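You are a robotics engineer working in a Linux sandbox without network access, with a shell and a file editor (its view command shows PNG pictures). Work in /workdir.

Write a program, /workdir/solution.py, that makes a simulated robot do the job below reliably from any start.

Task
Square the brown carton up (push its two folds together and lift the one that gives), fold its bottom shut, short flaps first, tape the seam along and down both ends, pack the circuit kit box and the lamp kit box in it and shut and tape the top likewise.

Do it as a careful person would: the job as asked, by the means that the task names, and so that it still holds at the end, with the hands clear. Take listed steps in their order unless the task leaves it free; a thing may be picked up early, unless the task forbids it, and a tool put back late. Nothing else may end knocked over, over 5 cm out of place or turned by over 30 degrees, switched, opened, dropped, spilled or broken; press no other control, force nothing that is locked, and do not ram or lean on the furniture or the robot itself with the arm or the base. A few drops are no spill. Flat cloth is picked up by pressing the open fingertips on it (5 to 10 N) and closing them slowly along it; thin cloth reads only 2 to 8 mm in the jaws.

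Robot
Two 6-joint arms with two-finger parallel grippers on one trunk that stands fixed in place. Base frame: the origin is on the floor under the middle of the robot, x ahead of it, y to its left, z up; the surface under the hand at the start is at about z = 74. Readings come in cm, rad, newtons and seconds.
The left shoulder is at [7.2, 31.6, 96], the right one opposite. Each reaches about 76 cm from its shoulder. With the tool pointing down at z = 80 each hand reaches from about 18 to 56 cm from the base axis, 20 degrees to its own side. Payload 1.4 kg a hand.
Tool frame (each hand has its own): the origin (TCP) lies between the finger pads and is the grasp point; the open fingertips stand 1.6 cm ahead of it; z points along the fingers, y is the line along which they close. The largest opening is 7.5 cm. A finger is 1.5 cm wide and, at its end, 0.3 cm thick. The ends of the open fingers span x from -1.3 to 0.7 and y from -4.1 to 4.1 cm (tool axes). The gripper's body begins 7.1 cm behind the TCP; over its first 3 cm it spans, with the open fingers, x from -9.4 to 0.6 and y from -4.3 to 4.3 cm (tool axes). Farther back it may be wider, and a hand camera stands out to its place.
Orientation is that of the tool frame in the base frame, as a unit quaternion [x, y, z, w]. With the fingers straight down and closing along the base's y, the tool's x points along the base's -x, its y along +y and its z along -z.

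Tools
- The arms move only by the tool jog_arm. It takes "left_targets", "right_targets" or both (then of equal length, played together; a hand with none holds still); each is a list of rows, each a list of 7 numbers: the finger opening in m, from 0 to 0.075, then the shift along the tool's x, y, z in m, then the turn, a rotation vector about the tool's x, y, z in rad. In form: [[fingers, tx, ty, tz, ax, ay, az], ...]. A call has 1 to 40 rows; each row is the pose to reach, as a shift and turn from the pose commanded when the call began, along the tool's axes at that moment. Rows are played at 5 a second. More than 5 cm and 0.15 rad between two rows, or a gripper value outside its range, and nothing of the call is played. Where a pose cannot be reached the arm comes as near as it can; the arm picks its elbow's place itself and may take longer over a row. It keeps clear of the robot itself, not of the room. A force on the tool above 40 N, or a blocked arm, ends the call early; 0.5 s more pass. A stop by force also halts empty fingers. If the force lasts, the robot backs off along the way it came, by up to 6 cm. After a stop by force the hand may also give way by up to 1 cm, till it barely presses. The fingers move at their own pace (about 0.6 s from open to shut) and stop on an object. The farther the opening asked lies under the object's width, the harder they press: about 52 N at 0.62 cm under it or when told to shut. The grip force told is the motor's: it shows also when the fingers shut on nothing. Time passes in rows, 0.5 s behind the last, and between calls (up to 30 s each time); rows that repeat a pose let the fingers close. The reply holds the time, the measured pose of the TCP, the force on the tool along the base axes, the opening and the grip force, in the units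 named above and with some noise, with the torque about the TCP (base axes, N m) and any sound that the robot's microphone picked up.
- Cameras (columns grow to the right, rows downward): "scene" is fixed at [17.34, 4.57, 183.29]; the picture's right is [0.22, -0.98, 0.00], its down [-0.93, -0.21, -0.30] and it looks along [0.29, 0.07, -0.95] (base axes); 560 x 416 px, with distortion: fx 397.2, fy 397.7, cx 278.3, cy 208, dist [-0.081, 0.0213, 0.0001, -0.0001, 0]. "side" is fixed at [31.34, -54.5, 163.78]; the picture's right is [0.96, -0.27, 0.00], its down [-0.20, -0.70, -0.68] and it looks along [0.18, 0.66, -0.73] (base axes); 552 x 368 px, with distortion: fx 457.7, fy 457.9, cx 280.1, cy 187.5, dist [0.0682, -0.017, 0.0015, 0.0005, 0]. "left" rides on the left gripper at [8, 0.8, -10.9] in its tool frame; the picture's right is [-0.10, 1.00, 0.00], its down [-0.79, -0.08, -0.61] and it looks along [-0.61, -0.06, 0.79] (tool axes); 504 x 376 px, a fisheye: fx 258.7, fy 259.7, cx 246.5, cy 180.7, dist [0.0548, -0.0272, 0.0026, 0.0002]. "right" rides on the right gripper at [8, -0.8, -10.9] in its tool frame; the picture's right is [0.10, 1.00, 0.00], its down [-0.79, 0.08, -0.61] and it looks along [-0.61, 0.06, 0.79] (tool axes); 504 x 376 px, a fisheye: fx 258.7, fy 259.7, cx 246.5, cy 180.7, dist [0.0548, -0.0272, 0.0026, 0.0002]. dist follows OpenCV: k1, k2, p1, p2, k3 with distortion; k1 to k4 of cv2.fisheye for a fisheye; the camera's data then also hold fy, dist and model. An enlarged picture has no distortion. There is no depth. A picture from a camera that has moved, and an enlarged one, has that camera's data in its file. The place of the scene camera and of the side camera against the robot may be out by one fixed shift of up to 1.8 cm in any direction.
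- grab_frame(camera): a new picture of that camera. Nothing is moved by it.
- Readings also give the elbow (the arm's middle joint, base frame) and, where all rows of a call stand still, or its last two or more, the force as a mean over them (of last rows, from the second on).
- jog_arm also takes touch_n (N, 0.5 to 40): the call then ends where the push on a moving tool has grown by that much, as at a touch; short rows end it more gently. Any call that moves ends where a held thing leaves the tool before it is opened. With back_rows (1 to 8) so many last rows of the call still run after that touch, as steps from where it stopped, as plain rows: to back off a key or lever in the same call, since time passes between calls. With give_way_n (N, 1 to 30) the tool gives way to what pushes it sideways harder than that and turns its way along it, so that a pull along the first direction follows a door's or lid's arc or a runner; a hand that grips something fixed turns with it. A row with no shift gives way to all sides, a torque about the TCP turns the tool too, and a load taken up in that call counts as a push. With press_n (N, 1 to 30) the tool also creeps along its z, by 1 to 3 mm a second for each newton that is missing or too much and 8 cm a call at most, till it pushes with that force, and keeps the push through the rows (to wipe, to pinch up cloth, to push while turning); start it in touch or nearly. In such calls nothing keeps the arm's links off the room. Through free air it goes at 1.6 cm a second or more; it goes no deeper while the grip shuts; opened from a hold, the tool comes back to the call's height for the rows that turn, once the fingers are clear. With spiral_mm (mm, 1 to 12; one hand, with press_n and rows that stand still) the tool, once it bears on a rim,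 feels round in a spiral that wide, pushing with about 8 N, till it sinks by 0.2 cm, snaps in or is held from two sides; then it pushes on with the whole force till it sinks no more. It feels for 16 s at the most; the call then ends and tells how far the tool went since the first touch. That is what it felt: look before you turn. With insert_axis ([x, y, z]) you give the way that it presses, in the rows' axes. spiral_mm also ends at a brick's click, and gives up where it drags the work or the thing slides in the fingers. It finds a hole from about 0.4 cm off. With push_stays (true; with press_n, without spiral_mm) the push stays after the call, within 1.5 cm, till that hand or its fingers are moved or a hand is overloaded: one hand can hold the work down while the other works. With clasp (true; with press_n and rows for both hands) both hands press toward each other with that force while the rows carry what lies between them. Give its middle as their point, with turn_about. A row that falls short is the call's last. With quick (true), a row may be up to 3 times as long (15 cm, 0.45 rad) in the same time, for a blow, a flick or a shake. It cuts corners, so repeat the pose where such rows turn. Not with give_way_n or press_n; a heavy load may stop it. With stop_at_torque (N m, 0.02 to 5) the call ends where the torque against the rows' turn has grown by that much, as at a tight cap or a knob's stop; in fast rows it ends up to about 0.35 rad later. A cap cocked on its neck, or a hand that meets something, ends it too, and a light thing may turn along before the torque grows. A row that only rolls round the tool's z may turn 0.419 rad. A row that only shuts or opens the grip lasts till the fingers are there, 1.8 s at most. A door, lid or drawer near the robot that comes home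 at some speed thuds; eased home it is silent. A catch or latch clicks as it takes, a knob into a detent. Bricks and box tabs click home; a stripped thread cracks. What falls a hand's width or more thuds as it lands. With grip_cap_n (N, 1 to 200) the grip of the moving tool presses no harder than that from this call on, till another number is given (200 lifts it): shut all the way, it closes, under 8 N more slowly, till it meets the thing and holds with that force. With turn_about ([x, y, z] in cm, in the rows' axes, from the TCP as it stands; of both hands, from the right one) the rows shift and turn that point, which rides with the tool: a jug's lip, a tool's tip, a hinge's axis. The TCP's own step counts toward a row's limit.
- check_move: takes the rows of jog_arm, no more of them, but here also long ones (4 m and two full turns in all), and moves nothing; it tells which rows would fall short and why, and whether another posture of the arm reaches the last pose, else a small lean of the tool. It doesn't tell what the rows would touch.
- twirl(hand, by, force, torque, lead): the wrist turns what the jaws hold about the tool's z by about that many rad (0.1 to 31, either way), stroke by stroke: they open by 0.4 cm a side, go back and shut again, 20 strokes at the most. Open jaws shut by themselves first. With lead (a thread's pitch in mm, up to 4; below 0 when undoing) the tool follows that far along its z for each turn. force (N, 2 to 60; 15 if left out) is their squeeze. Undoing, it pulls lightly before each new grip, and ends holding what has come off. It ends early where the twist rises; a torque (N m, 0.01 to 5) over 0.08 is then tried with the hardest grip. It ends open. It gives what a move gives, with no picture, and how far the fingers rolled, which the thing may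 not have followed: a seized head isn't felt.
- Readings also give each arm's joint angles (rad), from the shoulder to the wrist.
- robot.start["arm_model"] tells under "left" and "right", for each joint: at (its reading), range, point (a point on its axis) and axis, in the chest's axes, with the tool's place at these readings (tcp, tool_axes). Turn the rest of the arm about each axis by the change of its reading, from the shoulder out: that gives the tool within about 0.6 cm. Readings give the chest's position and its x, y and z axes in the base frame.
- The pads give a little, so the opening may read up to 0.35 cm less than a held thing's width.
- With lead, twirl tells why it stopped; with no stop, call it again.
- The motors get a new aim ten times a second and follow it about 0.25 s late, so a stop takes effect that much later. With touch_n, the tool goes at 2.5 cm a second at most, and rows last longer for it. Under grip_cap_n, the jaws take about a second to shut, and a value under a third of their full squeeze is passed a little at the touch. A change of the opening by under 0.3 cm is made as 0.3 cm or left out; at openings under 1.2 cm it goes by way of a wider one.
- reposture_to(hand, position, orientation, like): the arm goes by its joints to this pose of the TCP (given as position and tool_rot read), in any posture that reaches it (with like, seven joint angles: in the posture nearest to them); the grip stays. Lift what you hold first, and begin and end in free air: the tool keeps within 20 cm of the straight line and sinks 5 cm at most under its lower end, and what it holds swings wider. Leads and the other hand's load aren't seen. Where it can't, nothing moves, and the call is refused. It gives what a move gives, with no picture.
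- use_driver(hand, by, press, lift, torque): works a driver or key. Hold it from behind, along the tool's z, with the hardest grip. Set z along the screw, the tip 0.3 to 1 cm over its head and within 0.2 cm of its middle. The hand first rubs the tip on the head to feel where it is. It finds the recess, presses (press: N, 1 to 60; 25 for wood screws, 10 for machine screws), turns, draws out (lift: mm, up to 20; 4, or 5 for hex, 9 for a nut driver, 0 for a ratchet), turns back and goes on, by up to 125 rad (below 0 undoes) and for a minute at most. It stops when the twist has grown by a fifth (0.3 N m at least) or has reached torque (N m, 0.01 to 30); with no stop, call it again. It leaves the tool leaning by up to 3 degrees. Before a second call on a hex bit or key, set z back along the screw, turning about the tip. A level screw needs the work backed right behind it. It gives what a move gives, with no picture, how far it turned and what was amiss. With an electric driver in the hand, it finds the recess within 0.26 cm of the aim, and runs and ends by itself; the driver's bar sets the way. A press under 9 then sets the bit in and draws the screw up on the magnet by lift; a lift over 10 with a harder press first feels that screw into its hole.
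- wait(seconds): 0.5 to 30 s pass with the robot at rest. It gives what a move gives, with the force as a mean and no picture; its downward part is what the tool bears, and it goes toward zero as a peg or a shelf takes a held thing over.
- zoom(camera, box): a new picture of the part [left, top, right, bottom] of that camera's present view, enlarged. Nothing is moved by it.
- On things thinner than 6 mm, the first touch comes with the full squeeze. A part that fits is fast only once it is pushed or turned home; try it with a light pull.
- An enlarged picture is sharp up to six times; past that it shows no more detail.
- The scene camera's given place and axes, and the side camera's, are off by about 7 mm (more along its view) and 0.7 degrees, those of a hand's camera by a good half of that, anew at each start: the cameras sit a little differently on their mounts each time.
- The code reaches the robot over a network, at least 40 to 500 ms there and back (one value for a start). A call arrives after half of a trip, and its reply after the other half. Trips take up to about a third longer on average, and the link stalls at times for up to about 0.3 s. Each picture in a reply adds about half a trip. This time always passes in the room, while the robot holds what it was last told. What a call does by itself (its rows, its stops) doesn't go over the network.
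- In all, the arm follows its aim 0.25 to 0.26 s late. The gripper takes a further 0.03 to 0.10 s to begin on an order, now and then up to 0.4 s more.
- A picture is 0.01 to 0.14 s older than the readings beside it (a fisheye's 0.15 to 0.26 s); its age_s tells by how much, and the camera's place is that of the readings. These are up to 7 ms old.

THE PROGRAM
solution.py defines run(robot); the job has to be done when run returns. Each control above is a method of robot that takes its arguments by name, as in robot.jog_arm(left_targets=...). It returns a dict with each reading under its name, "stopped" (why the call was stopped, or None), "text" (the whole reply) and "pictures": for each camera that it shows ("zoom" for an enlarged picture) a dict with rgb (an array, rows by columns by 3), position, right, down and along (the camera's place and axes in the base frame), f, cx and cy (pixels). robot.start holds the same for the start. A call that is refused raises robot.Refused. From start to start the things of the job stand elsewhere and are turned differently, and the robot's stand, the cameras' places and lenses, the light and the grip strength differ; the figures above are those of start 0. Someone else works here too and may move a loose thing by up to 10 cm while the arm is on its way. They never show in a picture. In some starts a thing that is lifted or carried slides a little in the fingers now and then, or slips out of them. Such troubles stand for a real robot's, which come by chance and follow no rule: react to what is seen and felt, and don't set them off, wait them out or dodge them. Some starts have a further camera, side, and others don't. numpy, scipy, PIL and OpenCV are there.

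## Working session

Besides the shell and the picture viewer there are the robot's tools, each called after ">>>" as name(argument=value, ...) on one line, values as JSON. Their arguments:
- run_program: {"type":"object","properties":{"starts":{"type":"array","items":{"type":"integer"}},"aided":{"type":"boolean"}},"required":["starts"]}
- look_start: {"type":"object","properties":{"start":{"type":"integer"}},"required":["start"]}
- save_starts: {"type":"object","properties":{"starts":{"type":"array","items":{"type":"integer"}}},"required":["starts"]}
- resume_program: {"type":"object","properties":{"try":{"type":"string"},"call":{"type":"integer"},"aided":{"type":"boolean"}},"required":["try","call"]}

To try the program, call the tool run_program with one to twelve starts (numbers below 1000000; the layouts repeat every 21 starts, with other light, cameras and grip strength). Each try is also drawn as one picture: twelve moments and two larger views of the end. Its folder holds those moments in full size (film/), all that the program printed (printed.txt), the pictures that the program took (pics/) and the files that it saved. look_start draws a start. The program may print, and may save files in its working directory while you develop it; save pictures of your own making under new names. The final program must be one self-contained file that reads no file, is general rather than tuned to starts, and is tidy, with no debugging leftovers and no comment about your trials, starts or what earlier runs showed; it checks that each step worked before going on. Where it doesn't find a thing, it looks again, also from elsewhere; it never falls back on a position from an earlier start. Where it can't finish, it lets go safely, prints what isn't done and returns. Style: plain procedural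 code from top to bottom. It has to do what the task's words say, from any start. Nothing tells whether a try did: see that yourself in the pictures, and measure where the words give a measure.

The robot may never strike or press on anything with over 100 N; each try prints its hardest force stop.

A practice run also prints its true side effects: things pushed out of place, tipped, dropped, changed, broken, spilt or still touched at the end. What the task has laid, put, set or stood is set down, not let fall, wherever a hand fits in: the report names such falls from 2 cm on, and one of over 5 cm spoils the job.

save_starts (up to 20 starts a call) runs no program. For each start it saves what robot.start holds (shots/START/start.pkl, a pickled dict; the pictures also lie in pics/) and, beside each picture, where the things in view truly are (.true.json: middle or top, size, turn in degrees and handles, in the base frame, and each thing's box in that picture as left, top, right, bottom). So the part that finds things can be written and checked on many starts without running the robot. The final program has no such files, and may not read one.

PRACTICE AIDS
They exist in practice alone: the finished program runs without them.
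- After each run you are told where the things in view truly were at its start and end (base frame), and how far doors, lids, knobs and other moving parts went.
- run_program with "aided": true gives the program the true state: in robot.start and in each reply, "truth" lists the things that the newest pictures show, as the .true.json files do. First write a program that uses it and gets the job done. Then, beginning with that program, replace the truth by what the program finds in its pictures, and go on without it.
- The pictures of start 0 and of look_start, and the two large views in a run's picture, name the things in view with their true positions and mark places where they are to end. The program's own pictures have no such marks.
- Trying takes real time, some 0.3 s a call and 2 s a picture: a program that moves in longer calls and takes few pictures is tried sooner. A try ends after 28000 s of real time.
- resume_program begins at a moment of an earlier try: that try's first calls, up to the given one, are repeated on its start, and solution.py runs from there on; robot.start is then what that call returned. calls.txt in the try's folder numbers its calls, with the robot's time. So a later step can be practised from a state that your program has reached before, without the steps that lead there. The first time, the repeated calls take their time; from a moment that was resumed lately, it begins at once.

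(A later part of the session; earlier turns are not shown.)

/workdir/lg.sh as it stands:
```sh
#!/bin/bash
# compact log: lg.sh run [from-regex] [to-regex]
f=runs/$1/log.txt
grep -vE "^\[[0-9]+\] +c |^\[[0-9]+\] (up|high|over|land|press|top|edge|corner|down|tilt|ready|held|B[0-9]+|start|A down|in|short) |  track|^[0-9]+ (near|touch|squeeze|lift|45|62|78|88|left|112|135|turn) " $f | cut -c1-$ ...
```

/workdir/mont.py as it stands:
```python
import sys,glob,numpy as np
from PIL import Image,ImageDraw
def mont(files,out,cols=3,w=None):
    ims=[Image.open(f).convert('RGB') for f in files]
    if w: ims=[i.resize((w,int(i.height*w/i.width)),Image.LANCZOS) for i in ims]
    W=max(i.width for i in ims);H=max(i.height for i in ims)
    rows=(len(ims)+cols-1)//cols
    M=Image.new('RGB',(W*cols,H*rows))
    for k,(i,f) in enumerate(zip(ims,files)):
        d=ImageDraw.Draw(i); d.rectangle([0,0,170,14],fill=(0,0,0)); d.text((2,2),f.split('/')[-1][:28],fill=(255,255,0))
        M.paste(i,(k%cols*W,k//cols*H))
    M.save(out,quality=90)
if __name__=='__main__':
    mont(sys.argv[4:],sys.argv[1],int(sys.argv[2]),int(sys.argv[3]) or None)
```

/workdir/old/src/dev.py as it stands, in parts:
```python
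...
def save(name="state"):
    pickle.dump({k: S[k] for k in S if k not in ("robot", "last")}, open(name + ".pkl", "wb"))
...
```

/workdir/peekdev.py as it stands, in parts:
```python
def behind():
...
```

>>> run_program(starts=[110,111,112,113,114,115,116,117,118,119], aided=true)

```text
start 110: the program ran to its end; ended at 1069 s after 452 calls; force stops 0; side effects: none; picture: runs/116_start110/film.png
truly, at the start (base frame, cm): circuit kit box middle [50.2, 19.4, 77.2], turned 28.0 degrees; brown carton inside top [44.3, 0.8, 81.8], turned -100.0 degrees; lamp kit box middle [59.8, 35.2, 77.2], turned 144.0 degrees; brown carton right bottom flap middle [37.0, -16.7, 74.4], turned to -0.0 degrees (shut 90.0, open 0.0); red tape gun middle [54.3, -36.6, 76.9], turned 35.0 degrees; brown carton back bottom flap middle [37.2, -13.1, 75.1], turned to 0.0 degrees (shut 90.0, open 0.0); brown carton back wall middle [46.0, -14.7, 75.1], turned to 178.0 degrees (shut 90.0, open 0.0); brown carton back top flap middle [54.7, -16.3, 75.1], turned to 0.0 degrees (shut 90.0, open 0.0)
truly, at the end (base frame, cm): brown carton middle [42.6, -3.5, 79.2], turned 13.0 degrees; circuit kit box middle [44.4, -16.2, 78.0], turned -167.0 degrees; brown carton inside top [44.4, -11.0, 74.8], turned 13.0 degrees; lamp kit box middle [43.6, -8.7, 78.0], turned 17.0 degrees; brown carton left top flap middle [37.2, -12.6, 83.9], turned to 90.0 degrees (shut 90.0, open 0.0); red tape gun middle [54.7, -36.8, 76.9], turned 35.0 degrees; brown carton left wall middle [33.5, -13.5, 79.2], turned to 89.6 degrees (shut 90.0, open 0.0); brown carton back wall middle [46.2, -18.5, 79.2], turned to 90.4 degrees (shut 90.0, open 0.0); brown carton back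 top flap middle [45.3, -14.8, 84.3], turned to 90.1 degrees (shut 90.0, open 0.0); brown carton left bottom flap middle [37.2, -12.6, 74.5], turned to 89.7 degrees (shut 90.0, open 0.0); brown carton back bottom flap middle [45.3, -14.8, 74.2], turned to 90.0 degrees (shut 90.0, open 0.0)
truly, parts that move: brown carton right bottom flap turns from 90 (shut) to 0 (open) degrees: -0 at the start, -0 to 123.6 on the way, 89.7 at the end; brown carton back bottom flap turns from 90 (shut) to 0 (open) degrees: 0 at the start, -2 to 90.3 on the way, 90 at the end; brown carton back wall turns from 90 (shut) to 0 (open) degrees: 178 at the start, 45 to 178 on the way, 90.4 at the end; brown carton back top flap turns from 90 (shut) to 0 (open) degrees: 0 at the start, -0.1 to 90.3 on the way, 90.1 at the end; brown carton left bottom flap turns from 90 (shut) to 0 (open) degrees: 0 at the start, 0 to 123.4 on the way, 89.7 at the end; brown carton front bottom flap turns from 90 (shut) to 0 (open) degrees: 0 at the start, 0 to 90.3 on the way, 90 at the end; brown carton left wall turns from 90 (shut) to 0 (open) degrees: 2 at the start, 2 to 135.1 on the way, 89.6 at the end; brown carton left top flap turns from 90 (shut) to 0 (open) degrees: 0 at the start, 0 to 104.3 on the way, 90 at the end

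start 111: the program ran to its end; ended at 1083 s after 469 calls; force stops 0; side effects: none; picture: runs/116_start111/film.png
truly, at the start (base frame, cm): circuit kit box middle [57.8, 31.5, 77.2], turned -2.0 degrees; brown carton inside top [47.5, 14.5, 81.8], turned -90.0 degrees; lamp kit box middle [50.6, 43.7, 77.2], turned -52.0 degrees; brown carton back bottom flap middle [43.1, -0.5, 75.1], turned to 0.0 degrees (shut 90.0, open 0.0); brown carton right bottom flap middle [43.5, -4.0, 74.4], turned to -0.0 degrees (shut 90.0, open 0.0); brown carton front bottom flap middle [43.1, 14.5, 74.2], turned to 0.0 degrees (shut 90.0, open 0.0); brown carton left bottom flap middle [43.5, 18.0, 74.8], turned to 0.0 degrees (shut 90.0, open 0.0); brown carton back wall middle [52.0, -0.5, 75.1], turned to 178.0 degrees (shut 90.0, open 0.0); brown carton right wall middle [52.0, -4.0, 74.4], turned to 2.0 degrees (shut 90.0, open 0.0); brown carton left wall middle [52.0, 18.0, 74.8], turned to 2.0 degrees (shut 90.0, open 0.0); brown carton back top flap middle [60.9, -0.5, 75.1], turned to 0.0 degrees (shut 90.0, open 0.0); brown carton right top flap middle [60.5, -4.0, 74.4], turned to -0.0 degrees (shut 90.0, open 0.0); brown carton front top flap middle [60.9, 14.5, 74.2], turned to 0.0 degrees (shut 90.0, open 0.0); brown carton left top flap middle [60.5, 18.0, 74.8], turned to 0.0 degrees (shut 90.0, open 0.0); red tape gun middle [55.4, -24.6, 76.9], turned 10.0 degrees
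truly, at the end (base frame, cm): brown carton middle [43.5, -2.4, 79.2], turned 9.0 degrees; circuit kit box middle [43.4, -8.1, 78.0], turned -169.0 degrees; brown carton inside top [44.7, -10.0, 74.8], turned 9.0 degrees; lamp kit box middle [44.1, -15.2, 78.0], turned -171.0 degrees; brown carton left top flap middle [37.5, -11.0, 83.9], turned to 90.0 degrees (shut 90.0, open 0.0); brown carton back wall middle [46.1, -17.5, 79.2], turned to 91.1 degrees (shut 90.0, open 0.0); brown carton left wall middle [33.8, -11.7, 79.2], turned to 88.9 degrees (shut 90.0, open 0.0); brown carton back top flap middle [45.5, -13.8, 84.3], turned to 90.0 degrees (shut 90.0, open 0.0)
truly, parts that move: brown carton back bottom flap turns from 90 (shut) to 0 (open) degrees: 0 at the start, -1.7 to 90.3 on the way, 90 at the end; brown carton right bottom flap turns from 90 (shut) to 0 (open) degrees: -0 at the start, -0.1 to 119.4 on the way, 89.7 at the end; brown carton front bottom flap turns from 90 (shut) to 0 (open) degrees: 0 at the start, -0.6 to 90.3 on the way, 90 at the end; brown carton left bottom flap turns from 90 (shut) to 0 (open) degrees: 0 at the start, 0 to 122.4 on the way, 89.7 at the end; brown carton back wall turns from 90 (shut) to 0 (open) degrees: 178 at the start, 45 to 178 on the way, 91.1 at the end; brown carton right wall turns from 90 (shut) to 0 (open) degrees: 2 at the start, 2 to 135 on the way, 88.9 at the end; brown carton left wall turns from 90 (shut) to 0 (open) degrees: 2 at the start, 2 to 135 on the way, 88.9 at the end; brown carton back top flap turns from 90 (shut) to 0 (open) degrees: 0 at the start, -1.5 to 90.3 on the way, 90 at the end

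start 112: the program ran to its end; ended at 983 s after 439 calls; force stops 0; side effects: none; picture: runs/116_start112/film.png
truly, at the start (base frame, cm): brown carton middle [52.0, 4.5, 74.2], turned -90.0 degrees; circuit kit box middle [60.1, 20.4, 77.2], turned -3.0 degrees; brown carton inside top [47.5, 4.5, 81.8], turned -90.0 degrees; lamp kit box middle [52.5, 42.1, 77.2], turned 51.0 degrees; brown carton back bottom flap middle [43.1, -10.5, 75.1], turned to 0.0 degrees (shut 90.0, open 0.0); brown carton right bottom flap middle [43.5, -14.0, 74.4], turned to -0.0 degrees (shut 90.0, open 0.0); brown carton front bottom flap middle [43.1, 4.5, 74.2], turned to 0.0 degrees (shut 90.0, open 0.0); brown carton left bottom flap middle [43.5, 8.0, 74.8], turned to 0.0 degrees (shut 90.0, open 0.0); brown carton back wall middle [52.0, -10.5, 75.1], turned to 178.0 degrees (shut 90.0, open 0.0); brown carton right wall middle [52.0, -14.0, 74.4], turned to 2.0 degrees (shut 90.0, open 0.0); brown carton left wall middle [52.0, 8.0, 74.8], turned to 2.0 degrees (shut 90.0, open 0.0); brown carton back top flap middle [60.9, -10.5, 75.1], turned to 0.0 degrees (shut 90.0, open 0.0); brown carton right top flap middle [60.5, -14.0, 74.4], turned to -0.0 degrees (shut 90.0, open 0.0); brown carton front top flap middle [60.9, 4.5, 74.2], turned to 0.0 degrees (shut 90.0, open 0.0); brown carton left top flap middle [60.5, 8.0, 74.8], turned to 0.0 degrees (shut 90.0, open 0.0)
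truly, at the end (base frame, cm): brown carton middle [43.9, -8.8, 79.2], turned 5.0 degrees; circuit kit box middle [44.0, -14.2, 78.0], turned -171.0 degrees; brown carton inside top [44.5, -16.4, 74.8], turned 5.0 degrees; lamp kit box middle [44.6, -21.5, 78.0], turned -175.0 degrees; brown carton left top flap middle [37.3, -17.0, 83.9], turned to 90.0 degrees (shut 90.0, open 0.0); brown carton back wall middle [45.4, -24.1, 79.2], turned to 91.1 degrees (shut 90.0, open 0.0); brown carton back top flap middle [45.1, -20.3, 84.3], turned to 90.1 degrees (shut 90.0, open 0.0); brown carton left wall middle [33.5, -17.3, 79.2], turned to 88.9 degrees (shut 90.0, open 0.0); brown carton left bottom flap middle [37.3, -17.0, 74.5], turned to 89.7 degrees (shut 90.0, open 0.0); brown carton back bottom flap middle [45.1, -20.3, 74.2], turned to 90.0 degrees (shut 90.0, open 0.0); red tape gun middle [55.9, -34.9, 76.9], turned 10.0 degrees; brown carton front top flap middle [44.2, -12.6, 84.3], turned to 90.3 degrees (shut 90.0, open 0.0); brown carton right top flap middle [52.0, -15.9, 83.9], turned to 90.0 degrees (shut 90.0, open 0.0)
truly, parts that move: brown carton back bottom flap turns from 90 (shut) to 0 (open) degrees: 0 at the start, -1.7 to 90.3 on the way, 90 at the end; brown carton right bottom flap turns from 90 (shut) to 0 (open) degrees: -0 at the start, -0 to 122.8 on the way, 89.7 at the end; brown carton front bottom flap turns from 90 (shut) to 0 (open) degrees: 0 at the start, 0 to 90.3 on the way, 90 at the end; brown carton left bottom flap turns from 90 (shut) to 0 (open) degrees: 0 at the start, 0 to 123.9 on the way, 89.7 at the end; brown carton back wall turns from 90 (shut) to 0 (open) degrees: 178 at the start, 45 to 178 on the way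, 91.1 at the end; brown carton right wall turns from 90 (shut) to 0 (open) degrees: 2 at the start, 2 to 135 on the way, 88.9 at the end; brown carton left wall turns from 90 (shut) to 0 (open) degrees: 2 at the start, 2 to 135 on the way, 88.9 at the end; brown carton back top flap turns from 90 (shut) to 0 (open) degrees: 0 at the start, 0 to 90.3 on the way, 90.1 at the end

start 113: the program ran to its end; ended at 959 s after 442 calls; force stops 0; side effects: none; picture: runs/116_start113/film.png
truly, at the start (base frame, cm): brown carton middle [47.9, 15.3, 74.2], turned -24.0 degrees; circuit kit box middle [43.7, 34.5, 77.2], turned -5.0 degrees; brown carton inside top [46.1, 11.2, 81.8], turned -24.0 degrees; lamp kit box middle [50.2, 45.1, 77.2], turned -23.0 degrees; brown carton left bottom flap middle [41.2, 9.0, 74.8], turned to 0.0 degrees (shut 90.0, open 0.0); brown carton front bottom flap middle [44.3, 7.2, 74.2], turned to 0.0 degrees (shut 90.0, open 0.0); brown carton left wall middle [44.7, 16.7, 74.8], turned to 2.0 degrees (shut 90.0, open 0.0); brown carton left top flap middle [48.2, 24.5, 74.8], turned to 0.0 degrees (shut 90.0, open 0.0); brown carton front top flap middle [51.6, 23.4, 74.2], turned to 0.0 degrees (shut 90.0, open 0.0); brown carton back bottom flap middle [57.9, 1.0, 75.1], turned to 0.0 degrees (shut 90.0, open 0.0); brown carton right bottom flap middle [61.3, -0.1, 74.4], turned to -0.0 degrees (shut 90.0, open 0.0); brown carton back wall middle [61.6, 9.1, 75.1], turned to 178.0 degrees (shut 90.0, open 0.0); red tape gun middle [53.6, -20.3, 76.9], turned -6.0 degrees
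truly, at the end (base frame, cm): brown carton middle [39.7, -0.6, 79.2], turned 16.0 degrees; circuit kit box middle [41.0, -6.1, 78.0], turned -162.0 degrees; brown carton inside top [41.9, -8.0, 74.8], turned 16.0 degrees; lamp kit box middle [42.4, -13.1, 78.0], turned -164.0 degrees; brown carton left top flap middle [34.9, -9.9, 83.9], turned to 90.0 degrees (shut 90.0, open 0.0); scrap tray middle [56.5, -58.0, 75.5], turned -90.0 degrees; brown carton left wall middle [31.2, -11.0, 79.2], turned to 88.9 degrees (shut 90.0, open 0.0); brown carton back wall middle [44.2, -15.3, 79.2], turned to 91.1 degrees (shut 90.0, open 0.0); brown carton back top flap middle [43.2, -11.6, 84.3], turned to 90.0 degrees (shut 90.0, open 0.0)
truly, parts that move: brown carton left bottom flap turns from 90 (shut) to 0 (open) degrees: 0 at the start, 0 to 123.1 on the way, 89.7 at the end; brown carton front bottom flap turns from 90 (shut) to 0 (open) degrees: 0 at the start, 0 to 90.3 on the way, 90 at the end; brown carton left wall turns from 90 (shut) to 0 (open) degrees: 2 at the start, 2 to 135.1 on the way, 88.9 at the end; brown carton left top flap turns from 90 (shut) to 0 (open) degrees: 0 at the start, 0 to 104.6 on the way, 90 at the end; brown carton front top flap turns from 90 (shut) to 0 (open) degrees: 0 at the start, -3.5 to 90.3 on the way, 90.3 at the end; brown carton back bottom flap turns from 90 (shut) to 0 (open) degrees: 0 at the start, -1.7 to 90.3 on the way, 90 at the end; brown carton right bottom flap turns from 90 (shut) to 0 (open) degrees: -0 at the start, -0.1 to 123.9 on the way, 89.7 at the end; brown carton back wall turns from 90 (shut) to 0 (open) degrees: 178 at the start, 45 to 178 on the way, 91.1 at the end

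start 114: the program ran to its end; ended at 912 s after 464 calls; force stops 0; side effects: none; picture: runs/116_start114/film.png
truly, at the start (base frame, cm): brown carton middle [42.0, -0.5, 74.2], turned -90.0 degrees; circuit kit box middle [49.9, 18.2, 77.2], turned 165.0 degrees; brown carton inside top [37.5, -0.5, 81.8], turned -90.0 degrees; lamp kit box middle [42.0, 35.9, 77.2], turned -128.0 degrees; red tape gun middle [45.4, -39.6, 76.9], turned 10.0 degrees; brown carton right bottom flap middle [33.5, -19.0, 74.4], turned to -0.0 degrees (shut 90.0, open 0.0); brown carton back bottom flap middle [33.1, -15.5, 75.1], turned to 0.0 degrees (shut 90.0, open 0.0); brown carton left bottom flap middle [33.5, 3.0, 74.8], turned to 0.0 degrees (shut 90.0, open 0.0); brown carton back wall middle [42.0, -15.5, 75.1], turned to 178.0 degrees (shut 90.0, open 0.0); brown carton left wall middle [42.0, 3.0, 74.8], turned to 2.0 degrees (shut 90.0, open 0.0); brown carton front bottom flap middle [33.1, -0.5, 74.2], turned to 0.0 degrees (shut 90.0, open 0.0); brown carton left top flap middle [50.5, 3.0, 74.8], turned to 0.0 degrees (shut 90.0, open 0.0); brown carton back top flap middle [50.9, -15.5, 75.1], turned to 0.0 degrees (shut 90.0, open 0.0); brown carton front top flap middle [50.9, -0.5, 74.2], turned to 0.0 degrees (shut 90.0, open 0.0)
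truly, at the end (base frame, cm): brown carton middle [39.8, -1.1, 79.2], turned 17.0 degrees; circuit kit box middle [42.8, -13.6, 78.0], turned 17.0 degrees; brown carton inside top [42.1, -8.4, 74.8], turned 17.0 degrees; lamp kit box middle [41.0, -6.6, 78.0], turned 20.0 degrees; red tape gun middle [45.7, -39.6, 76.9], turned 10.0 degrees; brown carton left top flap middle [35.2, -10.5, 83.9], turned to 90.0 degrees (shut 90.0, open 0.0); brown carton left wall middle [31.5, -11.7, 79.2], turned to 88.7 degrees (shut 90.0, open 0.0); brown carton back wall middle [44.6, -15.7, 79.2], turned to 91.3 degrees (shut 90.0, open 0.0); brown carton back top flap middle [43.5, -12.1, 84.3], turned to 90.1 degrees (shut 90.0, open 0.0); scrap tray middle [51.5, -73.0, 75.5], turned -90.0 degrees
truly, parts that move: brown carton right bottom flap turns from 90 (shut) to 0 (open) degrees: -0 at the start, -0 to 118.7 on the way, 89.7 at the end; brown carton back bottom flap turns from 90 (shut) to 0 (open) degrees: 0 at the start, -1.8 to 90.3 on the way, 90 at the end; brown carton left bottom flap turns from 90 (shut) to 0 (open) degrees: 0 at the start, 0 to 124.3 on the way, 89.7 at the end; brown carton back wall turns from 90 (shut) to 0 (open) degrees: 178 at the start, 45 to 178 on the way, 91.3 at the end; brown carton left wall turns from 90 (shut) to 0 (open) degrees: 2 at the start, 2 to 135.1 on the way, 88.7 at the end; brown carton front bottom flap turns from 90 (shut) to 0 (open) degrees: 0 at the start, 0 to 90.3 on the way, 90 at the end; brown carton left top flap turns from 90 (shut) to 0 (open) degrees: 0 at the start, 0 to 103.1 on the way, 90 at the end; brown carton back top flap turns from 90 (shut) to 0 (open) degrees: 0 at the start, -0.1 to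 90.3 on the way, 90.1 at the end

start 115: the program ran to its end; ended at 874 s after 441 calls; force stops 0; side effects: none; picture: runs/116_start115/film.png
truly, at the start (base frame, cm): brown carton middle [49.7, 2.6, 74.2], turned -82.0 degrees; circuit kit box middle [64.0, 23.0, 77.2], turned 174.0 degrees; brown carton inside top [45.3, 2.0, 81.8], turned -82.0 degrees; lamp kit box middle [50.5, 36.1, 77.2], turned 179.0 degrees; brown carton right bottom flap middle [43.9, -16.9, 74.4], turned to -0.0 degrees (shut 90.0, open 0.0); brown carton back bottom flap middle [43.0, -13.5, 75.1], turned to 0.0 degrees (shut 90.0, open 0.0); brown carton back wall middle [51.8, -12.2, 75.1], turned to 178.0 degrees (shut 90.0, open 0.0); red tape gun middle [66.0, -37.6, 76.9], turned -3.0 degrees
truly, at the end (base frame, cm): brown carton middle [45.3, -8.3, 79.2], turned 3.0 degrees; circuit kit box middle [44.9, -13.7, 78.0], turned 5.0 degrees; brown carton inside top [45.7, -16.0, 74.8], turned 3.0 degrees; lamp kit box middle [45.0, -21.1, 78.0], turned 3.0 degrees; brown carton left top flap middle [38.5, -16.3, 83.9], turned to 90.0 degrees (shut 90.0, open 0.0); brown carton back wall middle [46.5, -23.6, 79.2], turned to 91.3 degrees (shut 90.0, open 0.0); brown carton back top flap middle [46.3, -19.8, 84.3], turned to 90.1 degrees (shut 90.0, open 0.0); brown carton left wall middle [34.7, -16.6, 79.2], turned to 88.7 degrees (shut 90.0, open 0.0); brown carton left bottom flap middle [38.5, -16.3, 74.5], turned to 89.7 degrees (shut 90.0, open 0.0); brown carton back bottom flap middle [46.3, -19.8, 74.2], turned to 90.0 degrees (shut 90.0, open 0.0); brown carton front top flap middle [45.5, -12.1, 84.3], turned to 90.3 degrees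 (shut 90.0, open 0.0)
truly, parts that move: brown carton right bottom flap turns from 90 (shut) to 0 (open) degrees: -0 at the start, -0 to 121.2 on the way, 89.7 at the end; brown carton back bottom flap turns from 90 (shut) to 0 (open) degrees: 0 at the start, -1.7 to 90.3 on the way, 90 at the end; brown carton back wall turns from 90 (shut) to 0 (open) degrees: 178 at the start, 45 to 178 on the way, 91.3 at the end; brown carton front bottom flap turns from 90 (shut) to 0 (open) degrees: 0 at the start, 0 to 90.3 on the way, 90 at the end; brown carton left bottom flap turns from 90 (shut) to 0 (open) degrees: 0 at the start, 0 to 123.6 on the way, 89.7 at the end; brown carton left wall turns from 90 (shut) to 0 (open) degrees: 2 at the start, 2 to 135 on the way, 88.7 at the end; brown carton back top flap turns from 90 (shut) to 0 (open) degrees: 0 at the start, -0.2 to 90.3 on the way, 90.1 at the end; brown carton left top flap turns from 90 (shut) to 0 (open) degrees: 0 at the start, -0.4 to 102.9 on the way, 90 at the end

start 116: the program ran to its end; ended at 943 s after 464 calls; force stops 0; side effects: none; picture: runs/116_start116/film.png
truly, at the start (base frame, cm): circuit kit box middle [38.2, 38.4, 77.2], turned 106.0 degrees; brown carton inside top [48.4, 8.0, 81.8], turned -87.0 degrees; lamp kit box middle [48.8, 43.9, 77.2], turned 90.0 degrees; red tape gun middle [47.9, -25.8, 76.9], turned -13.0 degrees; brown carton right bottom flap middle [45.2, -10.6, 74.4], turned to -0.0 degrees (shut 90.0, open 0.0); brown carton back bottom flap middle [44.7, -7.1, 75.1], turned to 0.0 degrees (shut 90.0, open 0.0); scrap tray middle [51.5, -63.0, 75.5], turned -90.0 degrees; brown carton back wall middle [53.6, -6.7, 75.1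], turned to 178.0 degrees (shut 90.0, open 0.0)
truly, at the end (base frame, cm): brown carton middle [41.2, -4.0, 79.2], turned 11.0 degrees; circuit kit box middle [43.0, -16.7, 78.0], turned 11.0 degrees; lamp kit box middle [41.6, -10.0, 78.0], turned -166.0 degrees; brown carton left top flap middle [35.6, -13.0, 83.9], turned to 90.0 degrees (shut 90.0, open 0.0); scrap tray middle [51.5, -63.0, 75.5], turned -90.0 degrees; brown carton left wall middle [31.8, -13.7, 79.2], turned to 89.3 degrees (shut 90.0, open 0.0); brown carton back wall middle [44.4, -19.1, 79.2], turned to 90.7 degrees (shut 90.0, open 0.0); brown carton back top flap middle [43.6, -15.3, 84.3], turned to 90.0 degrees (shut 90.0, open 0.0); red tape gun middle [48.0, -25.6, 76.9], turned -13.0 degrees; brown carton left bottom flap middle [35.6, -13.0, 74.5], turned to 89.7 degrees (shut 90.0, open 0.0)
truly, parts that move: brown carton right bottom flap turns from 90 (shut) to 0 (open) degrees: -0 at the start, -0 to 122.3 on the way, 89.7 at the end; brown carton back bottom flap turns from 90 (shut) to 0 (open) degrees: 0 at the start, -1.7 to 90.3 on the way, 90 at the end; brown carton back wall turns from 90 (shut) to 0 (open) degrees: 178 at the start, 45 to 178 on the way, 90.7 at the end; brown carton left bottom flap turns from 90 (shut) to 0 (open) degrees: 0 at the start, 0 to 125.9 on the way, 89.7 at the end; brown carton front bottom flap turns from 90 (shut) to 0 (open) degrees: 0 at the start, 0 to 90.3 on the way, 90 at the end; brown carton left wall turns from 90 (shut) to 0 (open) degrees: 2 at the start, 2 to 135 on the way, 89.3 at the end; brown carton back top flap turns from 90 (shut) to 0 (open) degrees: 0 at the start, -0.2 to 90.3 on the way, 90 at the end;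 brown carton left top flap turns from 90 (shut) to 0 (open) degrees: 0 at the start, 0 to 103.4 on the way, 90 at the end

start 117: the program ran to its end; ended at 1079 s after 482 calls; force stops 2, the hardest at 40 N; side effects: none; picture: runs/116_start117/film.png
truly, at the start (base frame, cm): circuit kit box middle [46.3, 26.7, 77.2], turned 0.0 degrees; brown carton inside top [46.0, 11.0, 81.8], turned -106.0 degrees; lamp kit box middle [38.3, 41.5, 77.2], turned -58.0 degrees; brown carton back bottom flap middle [37.5, -2.2, 75.1], turned to 0.0 degrees (shut 90.0, open 0.0); brown carton back wall middle [46.0, -4.7, 75.1], turned to 178.0 degrees (shut 90.0, open 0.0); brown carton front bottom flap middle [41.7, 12.2, 74.2], turned to 0.0 degrees (shut 90.0, open 0.0); brown carton left bottom flap middle [43.1, 15.5, 74.8], turned to 0.0 degrees (shut 90.0, open 0.0); brown carton back top flap middle [54.5, -7.2, 75.1], turned to 0.0 degrees (shut 90.0, open 0.0); brown carton left wall middle [51.3, 13.1, 74.8], turned to 2.0 degrees (shut 90.0, open 0.0); red tape gun middle [45.9, -27.6, 76.9], turned 20.0 degrees; brown carton front top flap middle [58.8, 7.2, 74.2], turned to 0.0 degrees (shut 90.0, open 0.0); brown carton left top flap middle [59.4, 10.7, 74.8], turned to 0.0 degrees (shut 90.0, open 0.0)
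truly, at the end (base frame, cm): brown carton middle [41.2, -4.5, 79.2], turned 12.0 degrees; circuit kit box middle [43.3, -17.1, 78.0], turned -168.0 degrees; brown carton inside top [42.8, -12.0, 74.8], turned 12.0 degrees; lamp kit box middle [41.8, -9.5, 78.0], turned -164.0 degrees; red tape gun middle [46.4, -27.6, 76.9], turned 20.0 degrees; brown carton left top flap middle [35.8, -13.5, 83.9], turned to 90.0 degrees (shut 90.0, open 0.0); scrap tray middle [51.5, -63.0, 75.5], turned -90.0 degrees; brown carton left wall middle [32.1, -14.4, 79.2], turned to 88.5 degrees (shut 90.0, open 0.0); brown carton back wall middle [44.8, -19.5, 79.2], turned to 91.5 degrees (shut 90.0, open 0.0); brown carton back top flap middle [44.0, -15.7, 84.3], turned to 90.1 degrees (shut 90.0, open 0.0); brown carton left bottom flap middle [35.8, -13.5, 74.5], turned to 89.7 degrees (shut 90.0, open 0.0); buzzer middle [51.5, -82.0, 89.2], turned -90.0 degrees; brown carton back bottom flap middle [44.0, -15.7, 74.2], turned to 90.0 degrees (shut 90.0, open 0.0)
truly, parts that move: brown carton back bottom flap turns from 90 (shut) to 0 (open) degrees: 0 at the start, -2.1 to 90.3 on the way, 90 at the end; brown carton back wall turns from 90 (shut) to 0 (open) degrees: 178 at the start, 45 to 178 on the way, 91.5 at the end; brown carton front bottom flap turns from 90 (shut) to 0 (open) degrees: 0 at the start, -1.9 to 90.3 on the way, 90 at the end; brown carton left bottom flap turns from 90 (shut) to 0 (open) degrees: 0 at the start, 0 to 122.7 on the way, 89.7 at the end; brown carton back top flap turns from 90 (shut) to 0 (open) degrees: 0 at the start, 0 to 90.3 on the way, 90.1 at the end; brown carton left wall turns from 90 (shut) to 0 (open) degrees: 2 at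 the start, 2 to 135 on the way, 88.5 at the end; brown carton front top flap turns from 90 (shut) to 0 (open) degrees: 0 at the start, -3 to 90.3 on the way, 90.3 at the end; brown carton left top flap turns from 90 (shut) to 0 (open) degrees: 0 at the start, 0 to 103.5 on the way, 90 at the end

start 118: the program ran to its end; ended at 1065 s after 429 calls; force stops 0; side effects: none; picture: runs/116_start118/film.png
truly, at the start (base frame, cm): brown carton middle [47.0, 4.5, 74.2], turned -90.0 degrees; circuit kit box middle [49.5, 23.0, 77.2], turned 2.0 degrees; brown carton inside top [42.5, 4.5, 81.8], turned -90.0 degrees; lamp kit box middle [50.4, 36.1, 77.2], turned 103.0 degrees; red tape gun middle [50.4, -34.6, 76.9], turned 10.0 degrees; brown carton right bottom flap middle [38.5, -14.0, 74.4], turned to -0.0 degrees (shut 90.0, open 0.0); brown carton back bottom flap middle [38.1, -10.5, 75.1], turned to 0.0 degrees (shut 90.0, open 0.0); brown carton back wall middle [47.0, -10.5, 75.1], turned to 178.0 degrees (shut 90.0, open 0.0); brown carton back top flap middle [55.9, -10.5, 75.1], turned to 0.0 degrees (shut 90.0, open 0.0)
truly, at the end (base frame, cm): brown carton middle [41.4, -3.0, 79.2], turned 11.0 degrees; circuit kit box middle [41.7, -8.6, 78.0], turned -167.0 degrees; brown carton inside top [42.8, -10.6, 74.8], turned 11.0 degrees; lamp kit box middle [42.8, -15.8, 78.0], turned 11.0 degrees; red tape gun middle [50.8, -34.9, 76.9], turned 10.0 degrees; brown carton left top flap middle [35.8, -11.8, 83.9], turned to 90.0 degrees (shut 90.0, open 0.0); brown carton back wall middle [44.7, -18.0, 79.2], turned to 91.9 degrees (shut 90.0, open 0.0); brown carton left wall middle [32.1, -12.6, 79.2], turned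 to 88.1 degrees (shut 90.0, open 0.0); brown carton back top flap middle [44.0, -14.3, 84.3], turned to 90.1 degrees (shut 90.0, open 0.0); brown carton left bottom flap middle [35.8, -11.8, 74.5], turned to 89.7 degrees (shut 90.0, open 0.0); scrap tray middle [56.5, -68.0, 75.5], turned -90.0 degrees
truly, parts that move: brown carton right bottom flap turns from 90 (shut) to 0 (open) degrees: -0 at the start, -0 to 123.3 on the way, 89.7 at the end; brown carton back bottom flap turns from 90 (shut) to 0 (open) degrees: 0 at the start, -1.7 to 90.3 on the way, 90 at the end; brown carton back wall turns from 90 (shut) to 0 (open) degrees: 178 at the start, 45 to 178 on the way, 91.9 at the end; brown carton back top flap turns from 90 (shut) to 0 (open) degrees: 0 at the start, 0 to 90.3 on the way, 90.1 at the end; brown carton front bottom flap turns from 90 (shut) to 0 (open) degrees: 0 at the start, 0 to 90.3 on the way, 90 at the end; brown carton left bottom flap turns from 90 (shut) to 0 (open) degrees: 0 at the start, 0 to 125.1 on the way, 89.7 at the end; brown carton left wall turns from 90 (shut) to 0 (open) degrees: 2 at the start, 2 to 135.1 on the way, 88.1 at the end; brown carton front top flap turns from 90 (shut) to 0 (open) degrees: 0 at the start, -4.3 to 90.3 on the way, 90.3 at the end

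start 119: the program ran to its end; ended at 791 s after 396 calls; force stops 3, the hardest at 51 N; side effects: none; picture: runs/116_start119/film.png
truly, at the start (base frame, cm): brown carton middle [53.0, -17.0, 74.2], turned -114.0 degrees; circuit kit box middle [65.9, 0.2, 77.2], turned -42.0 degrees; brown carton inside top [48.9, -15.2, 81.8], turned -114.0 degrees; lamp kit box middle [78.3, 13.1, 77.2], turned -180.0 degrees; brown carton back bottom flap middle [38.8, -27.2, 75.1], turned to 0.0 degrees (shut 90.0, open 0.0); brown carton right bottom flap middle [37.7, -30.6, 74.4], turned to -0.0 degrees (shut 90.0, open 0.0); brown carton front bottom flap middle [44.8, -13.5, 74.2], turned to 0.0 degrees (shut 90.0, open 0.0); brown carton back wall middle [46.9, -30.8, 75.1], turned to 178.0 degrees (shut 90.0, open 0.0); brown carton left bottom flap middle [46.6, -10.4, 74.8], turned to 0.0 degrees (shut 90.0, open 0.0); brown carton left wall middle [54.4, -13.8, 74.8], turned to 2.0 degrees (shut 90.0, open 0.0); brown carton back top flap middle [55.1, -34.3, 75.1], turned to 0.0 degrees (shut 90.0, open 0.0); red tape gun middle [36.8, -47.4, 76.9], turned -24.0 degrees; brown carton front top flap middle [61.1, -20.6, 74.2], turned to 0.0 degrees (shut 90.0, open 0.0); brown carton left top flap middle [62.2, -17.3, 74.8], turned to 0.0 degrees (shut 90.0, open 0.0)
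truly, at the end (base frame, cm): brown carton middle [41.8, -15.1, 79.2], turned 84.0 degrees; circuit kit box middle [46.2, -15.2, 78.0], turned 79.0 degrees; brown carton inside top [49.5, -15.9, 74.8], turned 84.0 degrees; lamp kit box middle [53.9, -15.4, 78.0], turned -96.0 degrees; red tape gun middle [36.9, -47.8, 76.9], turned -25.0 degrees; brown carton left top flap middle [48.3, -27.1, 87.7], turned to -1.4 degrees (shut 90.0, open 0.0); scrap tray middle [9.5, -70.4, 75.5], turned -135.0 degrees; brown carton left wall middle [48.3, -27.0, 79.2], turned to 89.9 degrees (shut 90.0, open 0.0); brown carton front top flap middle [41.8, -15.1, 88.1], turned to 0.1 degrees (shut 90.0, open 0.0); brown carton left bottom flap middle [48.7, -23.2, 74.5], turned to 89.7 degrees (shut 90.0, open 0.0)
truly, parts that move: brown carton back bottom flap turns from 90 (shut) to 0 (open) degrees: 0 at the start, -1.8 to 90.3 on the way, 90 at the end; brown carton right bottom flap turns from 90 (shut) to 0 (open) degrees: -0 at the start, -0 to 121.5 on the way, 89.7 at the end; brown carton front bottom flap turns from 90 (shut) to 0 (open) degrees: 0 at the start, -1.5 to 90.3 on the way, 90 at the end; brown carton back wall turns from 90 (shut) to 0 (open) degrees: 178 at the start, 45 to 178 on the way, 90.1 at the end; brown carton left bottom flap turns from 90 (shut) to 0 (open) degrees: 0 at the start, 0 to 126.6 on the way, 89.7 at the end; brown carton left wall turns from 90 (shut) to 0 (open) degrees: 2 at the start, 2 to 135 on the way, 89.9 at the end; brown carton back top flap turns from 90 (shut) to 0 (open) degrees: 0 at the start, -5.2 to 16.6 on the way, 2 at the end; brown carton front top flap turns from 90 (shut) to 0 (open) degrees: 0 at the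 start, -4 to 4.1 on the way, 0.1 at the end
Stopped: the short flaps did not fold. Not done: fold the top shut, tape the top.
```

```bash
cd /workdir && cp old/final_114.py solution.py; ls runs/116*/behind.png
```

```text
runs/116_start110/behind.png
runs/116_start111/behind.png
runs/116_start112/behind.png
runs/116_start113/behind.png
runs/116_start114/behind.png
runs/116_start115/behind.png
runs/116_start116/behind.png
runs/116_start117/behind.png
runs/116_start118/behind.png
```

```bash
cd /workdir && mkdir -p v/b && for s in 110 111 112 113 114 115 116 117 118; do python3 -c "
from PIL import Image
Image.open('runs/116_start$s/behind.png').convert('RGB').point(lambda v:min(255,int(v*1.7))).save('v/b/$s.png')"; done; python3 mont.py v/a.jpg 3 440 v/b/11*.png; W=170 ./lg.sh 116_start119 | grep -vE "^(flaps|  confirm|  tape|  inside|gun pitch)" | sed -n '1,200p' | awk '/pack the kit/{p=1} p||/^(====|shift|no shift|square|!!)|STOP/' | tail -70; grep -E "STOP|!!|DROPPED|\*\*" runs/116_start117/log.txt | cut -c1-170
```

```text
==== [0] find the things
==== [39] square the carton up
square at 49.9,-24.7,-113.7 -> 52.0,-20.0,-107.0 margin 10
shift circuit kit box right 65.9,-0.4,-41.4 -> 69.0,-33.0,47.3 margin 5 h 5.5 p 28 skew 20
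==== [99] stand it bottom up
==== [108] fold the bottom shut
==== [149] tape the bottom
!! [217] right margin 0.8 clear 8.9 [-43. -26. 126.  87.  76.  33.]
==== [231] pack the kit boxes
fold at 40.0,-8.0,-125.0 margin -0.6
slide (-1, 60) margin 12
pack circuit kit box right 68 margin -49 [('r', 78, 12), ('r', 68, 12)]
no shift circuit kit box -1
shift lamp kit box left 78.2,12.5,-0.4 -> 51.0,-3.0,13.7 margin 15 h 2.5 p 35 skew 0
[271] gripped L 71.2,12.8,77.7 e-0.2,0.1,-0.6/0 F9,-4,1 g4.7 
[272] carried L 44.2,-5.0,79.6 e-0.0,-0.3,0.2/1 F-0,1,1 g4.7 
pack lamp kit box right 68 margin 9 [('r', 78, 12), ('r', 68, 12)]
[288] gripped R 54.1,-1.9,77.8 e0.1,-0.0,-0.1/0 F-1,-1,2 g4.7 
carry 10 margin 12
[297] let go R 47.2,-36.6,78.1 e-0.2,-0.2,-0.3/1 F-2,2,2 g6.2 
pack circuit kit box right 68 margin -49 [('r', 78, 12), ('r', 68, 12)]
no shift circuit kit box -1
slide (-1, 60) margin 12
pack circuit kit box right 68 margin -50 [('r', 78, 12), ('r', 68, 12)]
shift circuit kit box right 70.0,-32.6,49.1 -> 57.0,-27.0,28.4 margin 15 h 2.5 p 35 skew 0
[324] gripped R 66.2,-36.4,78.2 e0.0,0.0,-0.1/1 F-4,1,1 g4.7 
[325] carried R 51.8,-29.6,79.2 e-0.3,0.0,-0.2/1 F-0,-2,1 g4.7 
pack circuit kit box right 68 margin 12 [('r', 78, 12), ('r', 68, 12)]
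[334] ** circuit kit box moved -7.4,-3.1,-0.1 tilt 0
  locate ['purple'] 4.41,2.36,2.23 0.2
  locate ['purple'] 4.48,2.23,0.98 0.2
  bare [0.19, 0.18]
  locate ['purple'] 4.41,2.35,2.23 0.2
[340] find circuit kit box took 3 calls 57.4,-27.4,27.8 -> 49.5,-30.8,28.0
pack circuit kit box right 78 margin 12 [('r', 78, 12), ('r', 68, 12)]
[347] gripped R 51.0,-29.9,77.8 e0.1,-0.1,-0.1/0 F-8,-0,1 g4.7 
carry 10 margin 12
[356] let go R 44.3,-10.6,78.2 e-0.1,0.1,-0.1/1 F4,1,4 g6.2 
fold at 46.0,-16.0,-95.0 margin 12.0
slide (-1, 60) margin 12
==== [371] fold the top shut
!! [376] hands 2.4
[377] STOP stopped in row 6 (left hand): the force on the tool passed its limit at 42 N (the readings are from after the stop); the commanded pose is now the mea
resync left 0.0,0.0,0.0
resync right 0.0,0.0,0.0
[380] STOP stopped in row 9 (right hand): the force on the tool passed its limit at 51 N (the readings are from after the stop); the commanded pose is now the me
resync left 0.0,0.0,0.0
resync right 0.0,0.0,0.0
[384] STOP stopped in row 7 (left hand): the force on the tool passed its limit at 50 N (the readings are from after the stop); the commanded pose is now the mea
resync left 0.0,0.0,0.0
resync right 0.0,0.0,0.0
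[389] pinched L 52.0,-4.5,90.3 e0.1,0.4,0.1/1 F-1,2,1 g0.0 R 53.5,-23.6,89.2 e2.1,-0.5,3.3/8 F5,-3,24 g4.1 
Stopped: the short flaps did not fold. Not done: fold the top shut, tape the top.
[84] STOP stopped in row 2 (left hand): the force on the tool passed its limit at 40 N (the readings are from after the stop); the commanded pose is now the mea
[111] STOP stopped in row 15 (left hand): the force on the tool passed its limit at 40 N (the readings are from after the stop); the commanded pose is now the me
[228] ** tape gun slid in hand 1.1,-1.6,-0.0 tilt 97
[229] ** tape gun slid in hand -1.1,1.5,0.2 tilt 91
```

View /workdir/v/a.jpg

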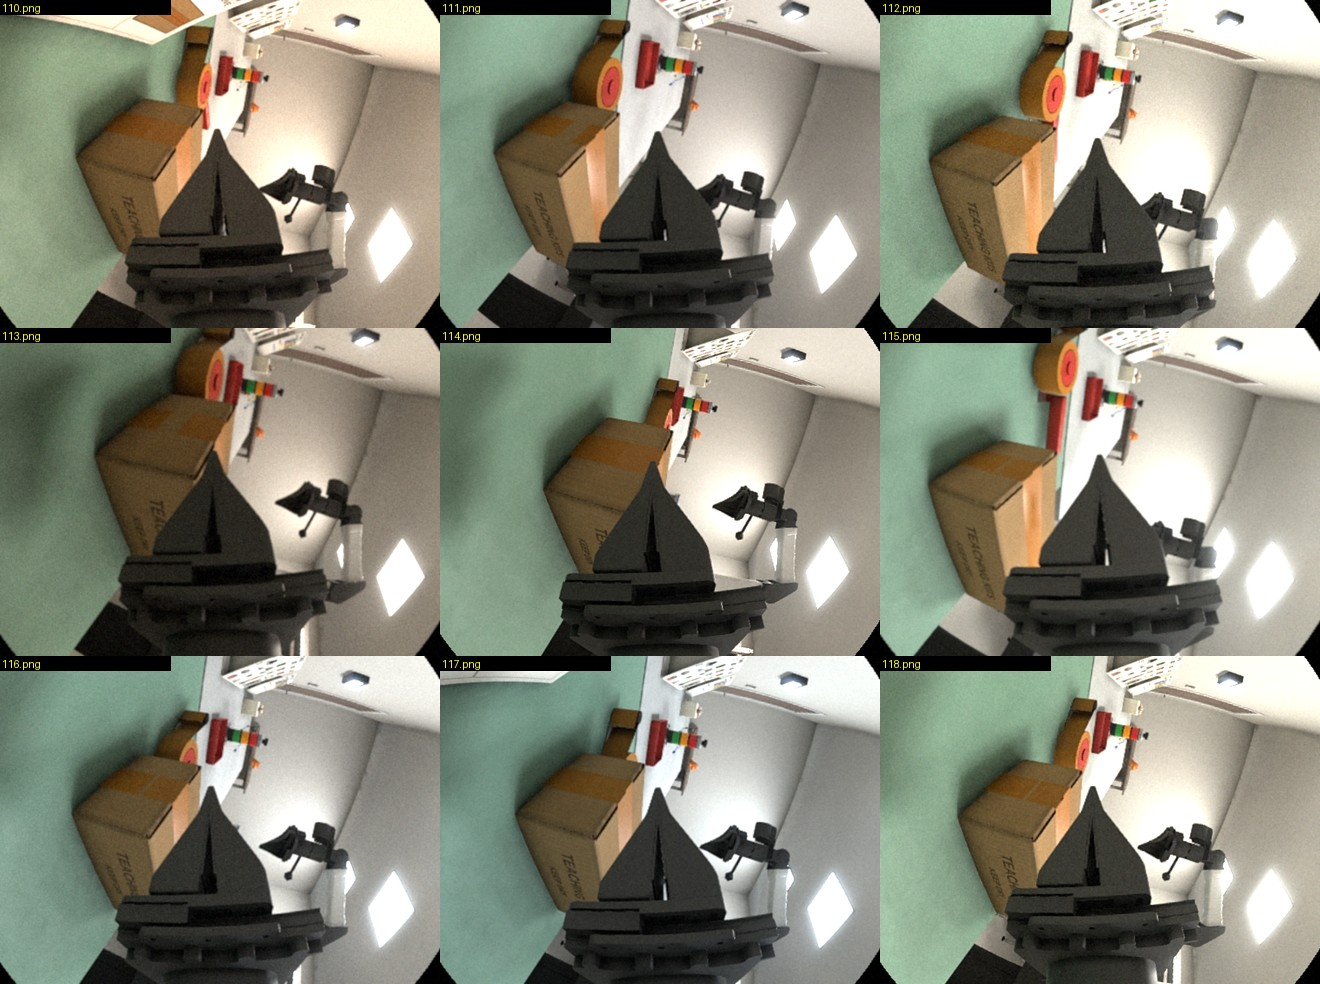

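```bash
cd /workdir && awk '/let go R 44.3/{p=1} p' runs/116_start119/log.txt | cut -c1-190 | head -60; sed -n '/^def fold_short/,/^def swing_round/p' src/fold.py; ls runs/116_start119/film; tail -32 runs/116_start119/calls.txt | tr '\n' ';'
```

```text
[356] let go R 44.3,-10.6,78.2 e-0.1,0.1,-0.1/1 F4,1,4 g6.2 
[356]  c 43.4,-14.3,79.2 y29 t90 wall 90 90 b(lrfb) 90 90 90 90 t(lrfb) -1 0 -1 4
flaps 43.6,-14.0,-150.5,2.2,0.1 0.07,0.09,0.57,1.02,1.96 0.98
[359]  c 43.5,-14.3,79.2 y29 t90 wall - 90 b(lrfb) 90 - - - t(lrfb) -1 - - 4
  inside circuit kit box 268 -8.0,7.5,-5.0,0.0
  inside circuit kit box 248 -8.5,5.5,-5.0,0.0
fold at 46.0,-16.0,-95.0 margin 12.0
slide (-1, 60) margin 12
==== [371] fold the top shut
flaps 46.0,-16.3,-95.0,1.0,0.2 0.19,0.08,0.71,1.49,1.95 0.94
[373]  c 46.1,-16.5,79.2 y85 t90 wall - 90 b(lrfb) 90 - 90 - t(lrfb) -1 - -0 4
[376] short L 48.0,-5.0,90.7 e2.0,3.2,0.8/9 F-6,20,13 g0.0 R 45.8,-27.5,90.5 e1.3,-3.2,0.7/9 F-7,-16,15 g0.0 
[376]  c 47.7,-16.7,79.2 y86 t90 wall - 90 b(lrfb) 90 - 90 - t(lrfb) 2 - -0 4
!! [376] hands 2.4
[377] STOP stopped in row 6 (left hand): the force on the tool passed its limit at 42 N (the readings are from after the stop); the commanded pose is now the mea
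resync left 0.0,0.0,0.0
resync right 0.0,0.0,0.0
[379] short L 49.1,-4.5,90.8 e0.1,0.2,0.1/1 F3,-1,2 g0.0 R 47.8,-28.6,90.7 e0.1,-0.1,0.0/0 F-1,0,0 g0.0 
[379]  c 48.9,-17.0,79.2 y88 t90 wall - 90 b(lrfb) 90 - 90 - t(lrfb) 2 - -0 4
[380] STOP stopped in row 9 (right hand): the force on the tool passed its limit at 51 N (the readings are from after the stop); the commanded pose is now the me
resync left 0.0,0.0,0.0
resync right 0.0,0.0,0.0
[382] short L 51.8,-4.8,90.5 e0.2,0.2,0.2/1 F-2,3,2 g0.0 R 51.3,-29.7,90.8 e0.0,-0.2,0.2/0 F-2,-2,3 g0.0 
[382]  c 51.1,-17.4,79.2 y89 t90 wall - 90 b(lrfb) 90 - 90 - t(lrfb) 2 - -0 4
[384] STOP stopped in row 7 (left hand): the force on the tool passed its limit at 50 N (the readings are from after the stop); the commanded pose is now the mea
resync left 0.0,0.0,0.0
resync right 0.0,0.0,0.0
[388] down L 52.2,-4.5,90.4 e0.3,0.4,0.1/1 F1,1,2 g0.0 R 55.4,-23.6,88.7 e1.3,-0.2,1.2/4 F-1,-4,8 g7.5 
[388]  c 50.2,-17.1,79.2 y84 t90 wall - 90 b(lrfb) 90 - 90 - t(lrfb) 1 - -0 -5
[389] pinched L 52.0,-4.5,90.3 e0.1,0.4,0.1/1 F-1,2,1 g0.0 R 53.5,-23.6,89.2 e2.1,-0.5,3.3/8 F5,-3,24 g4.1 
[389]  c 48.5,-16.8,79.7 y77 t87 wall - 90 b(lrfb) 90 - 90 - t(lrfb) -2 - -0 3
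Stopped: the short flaps did not fold. Not done: fold the top shut, tape the top.
def fold_short(farthest):
    """Fold both short flaps at once, hold them till their creases have set, and keep the left one down."""
    W = deck()
    travel(**{hand: (raised(hand, on_short(W, hand, -25)[0], 3), 0) for hand in HANDS})
    move(**{hand: on_short(W, hand, -20) for hand in HANDS}, hold=1, learn=HANDS)
    for angles in ((0, 15, 30, 45), (55, 65, 77, 90), np.linspace(100, farthest, 3)):
        move(**{hand: [on_short(W, hand, a - SIGN[hand] * max(0, a - 100) / 12) for a in angles] for hand in HANDS}, step=1, hold=1, learn=HANDS)
        show("short"); snap() #D
    call("wait", seconds=CREASING)
    move(left=[on_short(W, "left", a) for a in (100, 92)], right=[on_short(W, "right", 90), raised("right", on_short(W, "right", 70)[0], 7)], step=1.5)


def pinch_corner(W):
    """With the left short flap held down, press the right one down and tip the first long flap over both."""
    move(right=[in_corner(W, 9, 9, 30, 7.5, 1.3), in_corner(W, 7, 4, 30, 7.5, 1.3)], hold=1, fresh=True)
    move(right=in_corner(W, 6, -0.6, 30, 7.5, 1.3), step=1, hold=1, learn=["right"])
    show("down"); snap() #D
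    move(right=[in_corner(W, 6, *way) for way in ((-0.6, 38, 5.5, 0.8), (-0.6, 46, 3.5, 0.5), (-0.4, 48, 2, 0.4), (-0.2, 48, 1.3, 0.4), (0, 48, 0, 0.3))], turn=0.04, hold=3)
    show("pinched"); snap() #D
    T = raised("left", ARM["left"]["aim"] @ frame([0, 0, -8]), 0.5)
    move(left=[T] + swing("left", T, aside("left", raised("left", T, 4), 25), 4), fresh=True)


def swing_round(place):
00_0s.png
01_29s.png
02_66s.png
03_110s.png
04_144s.png
05_185s.png
06_246s.png
07_311s.png
08_387s.png
09_511s.png
10_634s.png
11_791s.png
365 709.5 s jog_arm;366 711.1 s jog_arm;367 715.5 s jog_arm;368 716.5 s jog_arm;369 718.0 s jog_arm;370 719.6 s jog_arm;371 724.0 s jog_arm;372 724.1 s zoom;373 724.2 s zoom;374 729.4 s jog_arm;375 730.6 s jog_arm;376 733.0 s jog_arm;377 734.7 s jog_arm;378 735.5 s reposture_to;379 736.2 s reposture_to;380 738.5 s jog_arm;381 739.2 s reposture_to;382 740.0 s reposture_to;383 760.6 s wait;384 762.5 s jog_arm;385 763.3 s reposture_to;386 764.1 s reposture_to;387 765.9 s jog_arm;388 767.8 s jog_arm;389 771.2 s jog_arm;390 774.0 s jog_arm;391 775.2 s jog_arm;392 780.3 s jog_arm;393 781.7 s jog_arm;394 786.1 s jog_arm;395 787.9 s jog_arm;396 790.9 s jog_arm;
```

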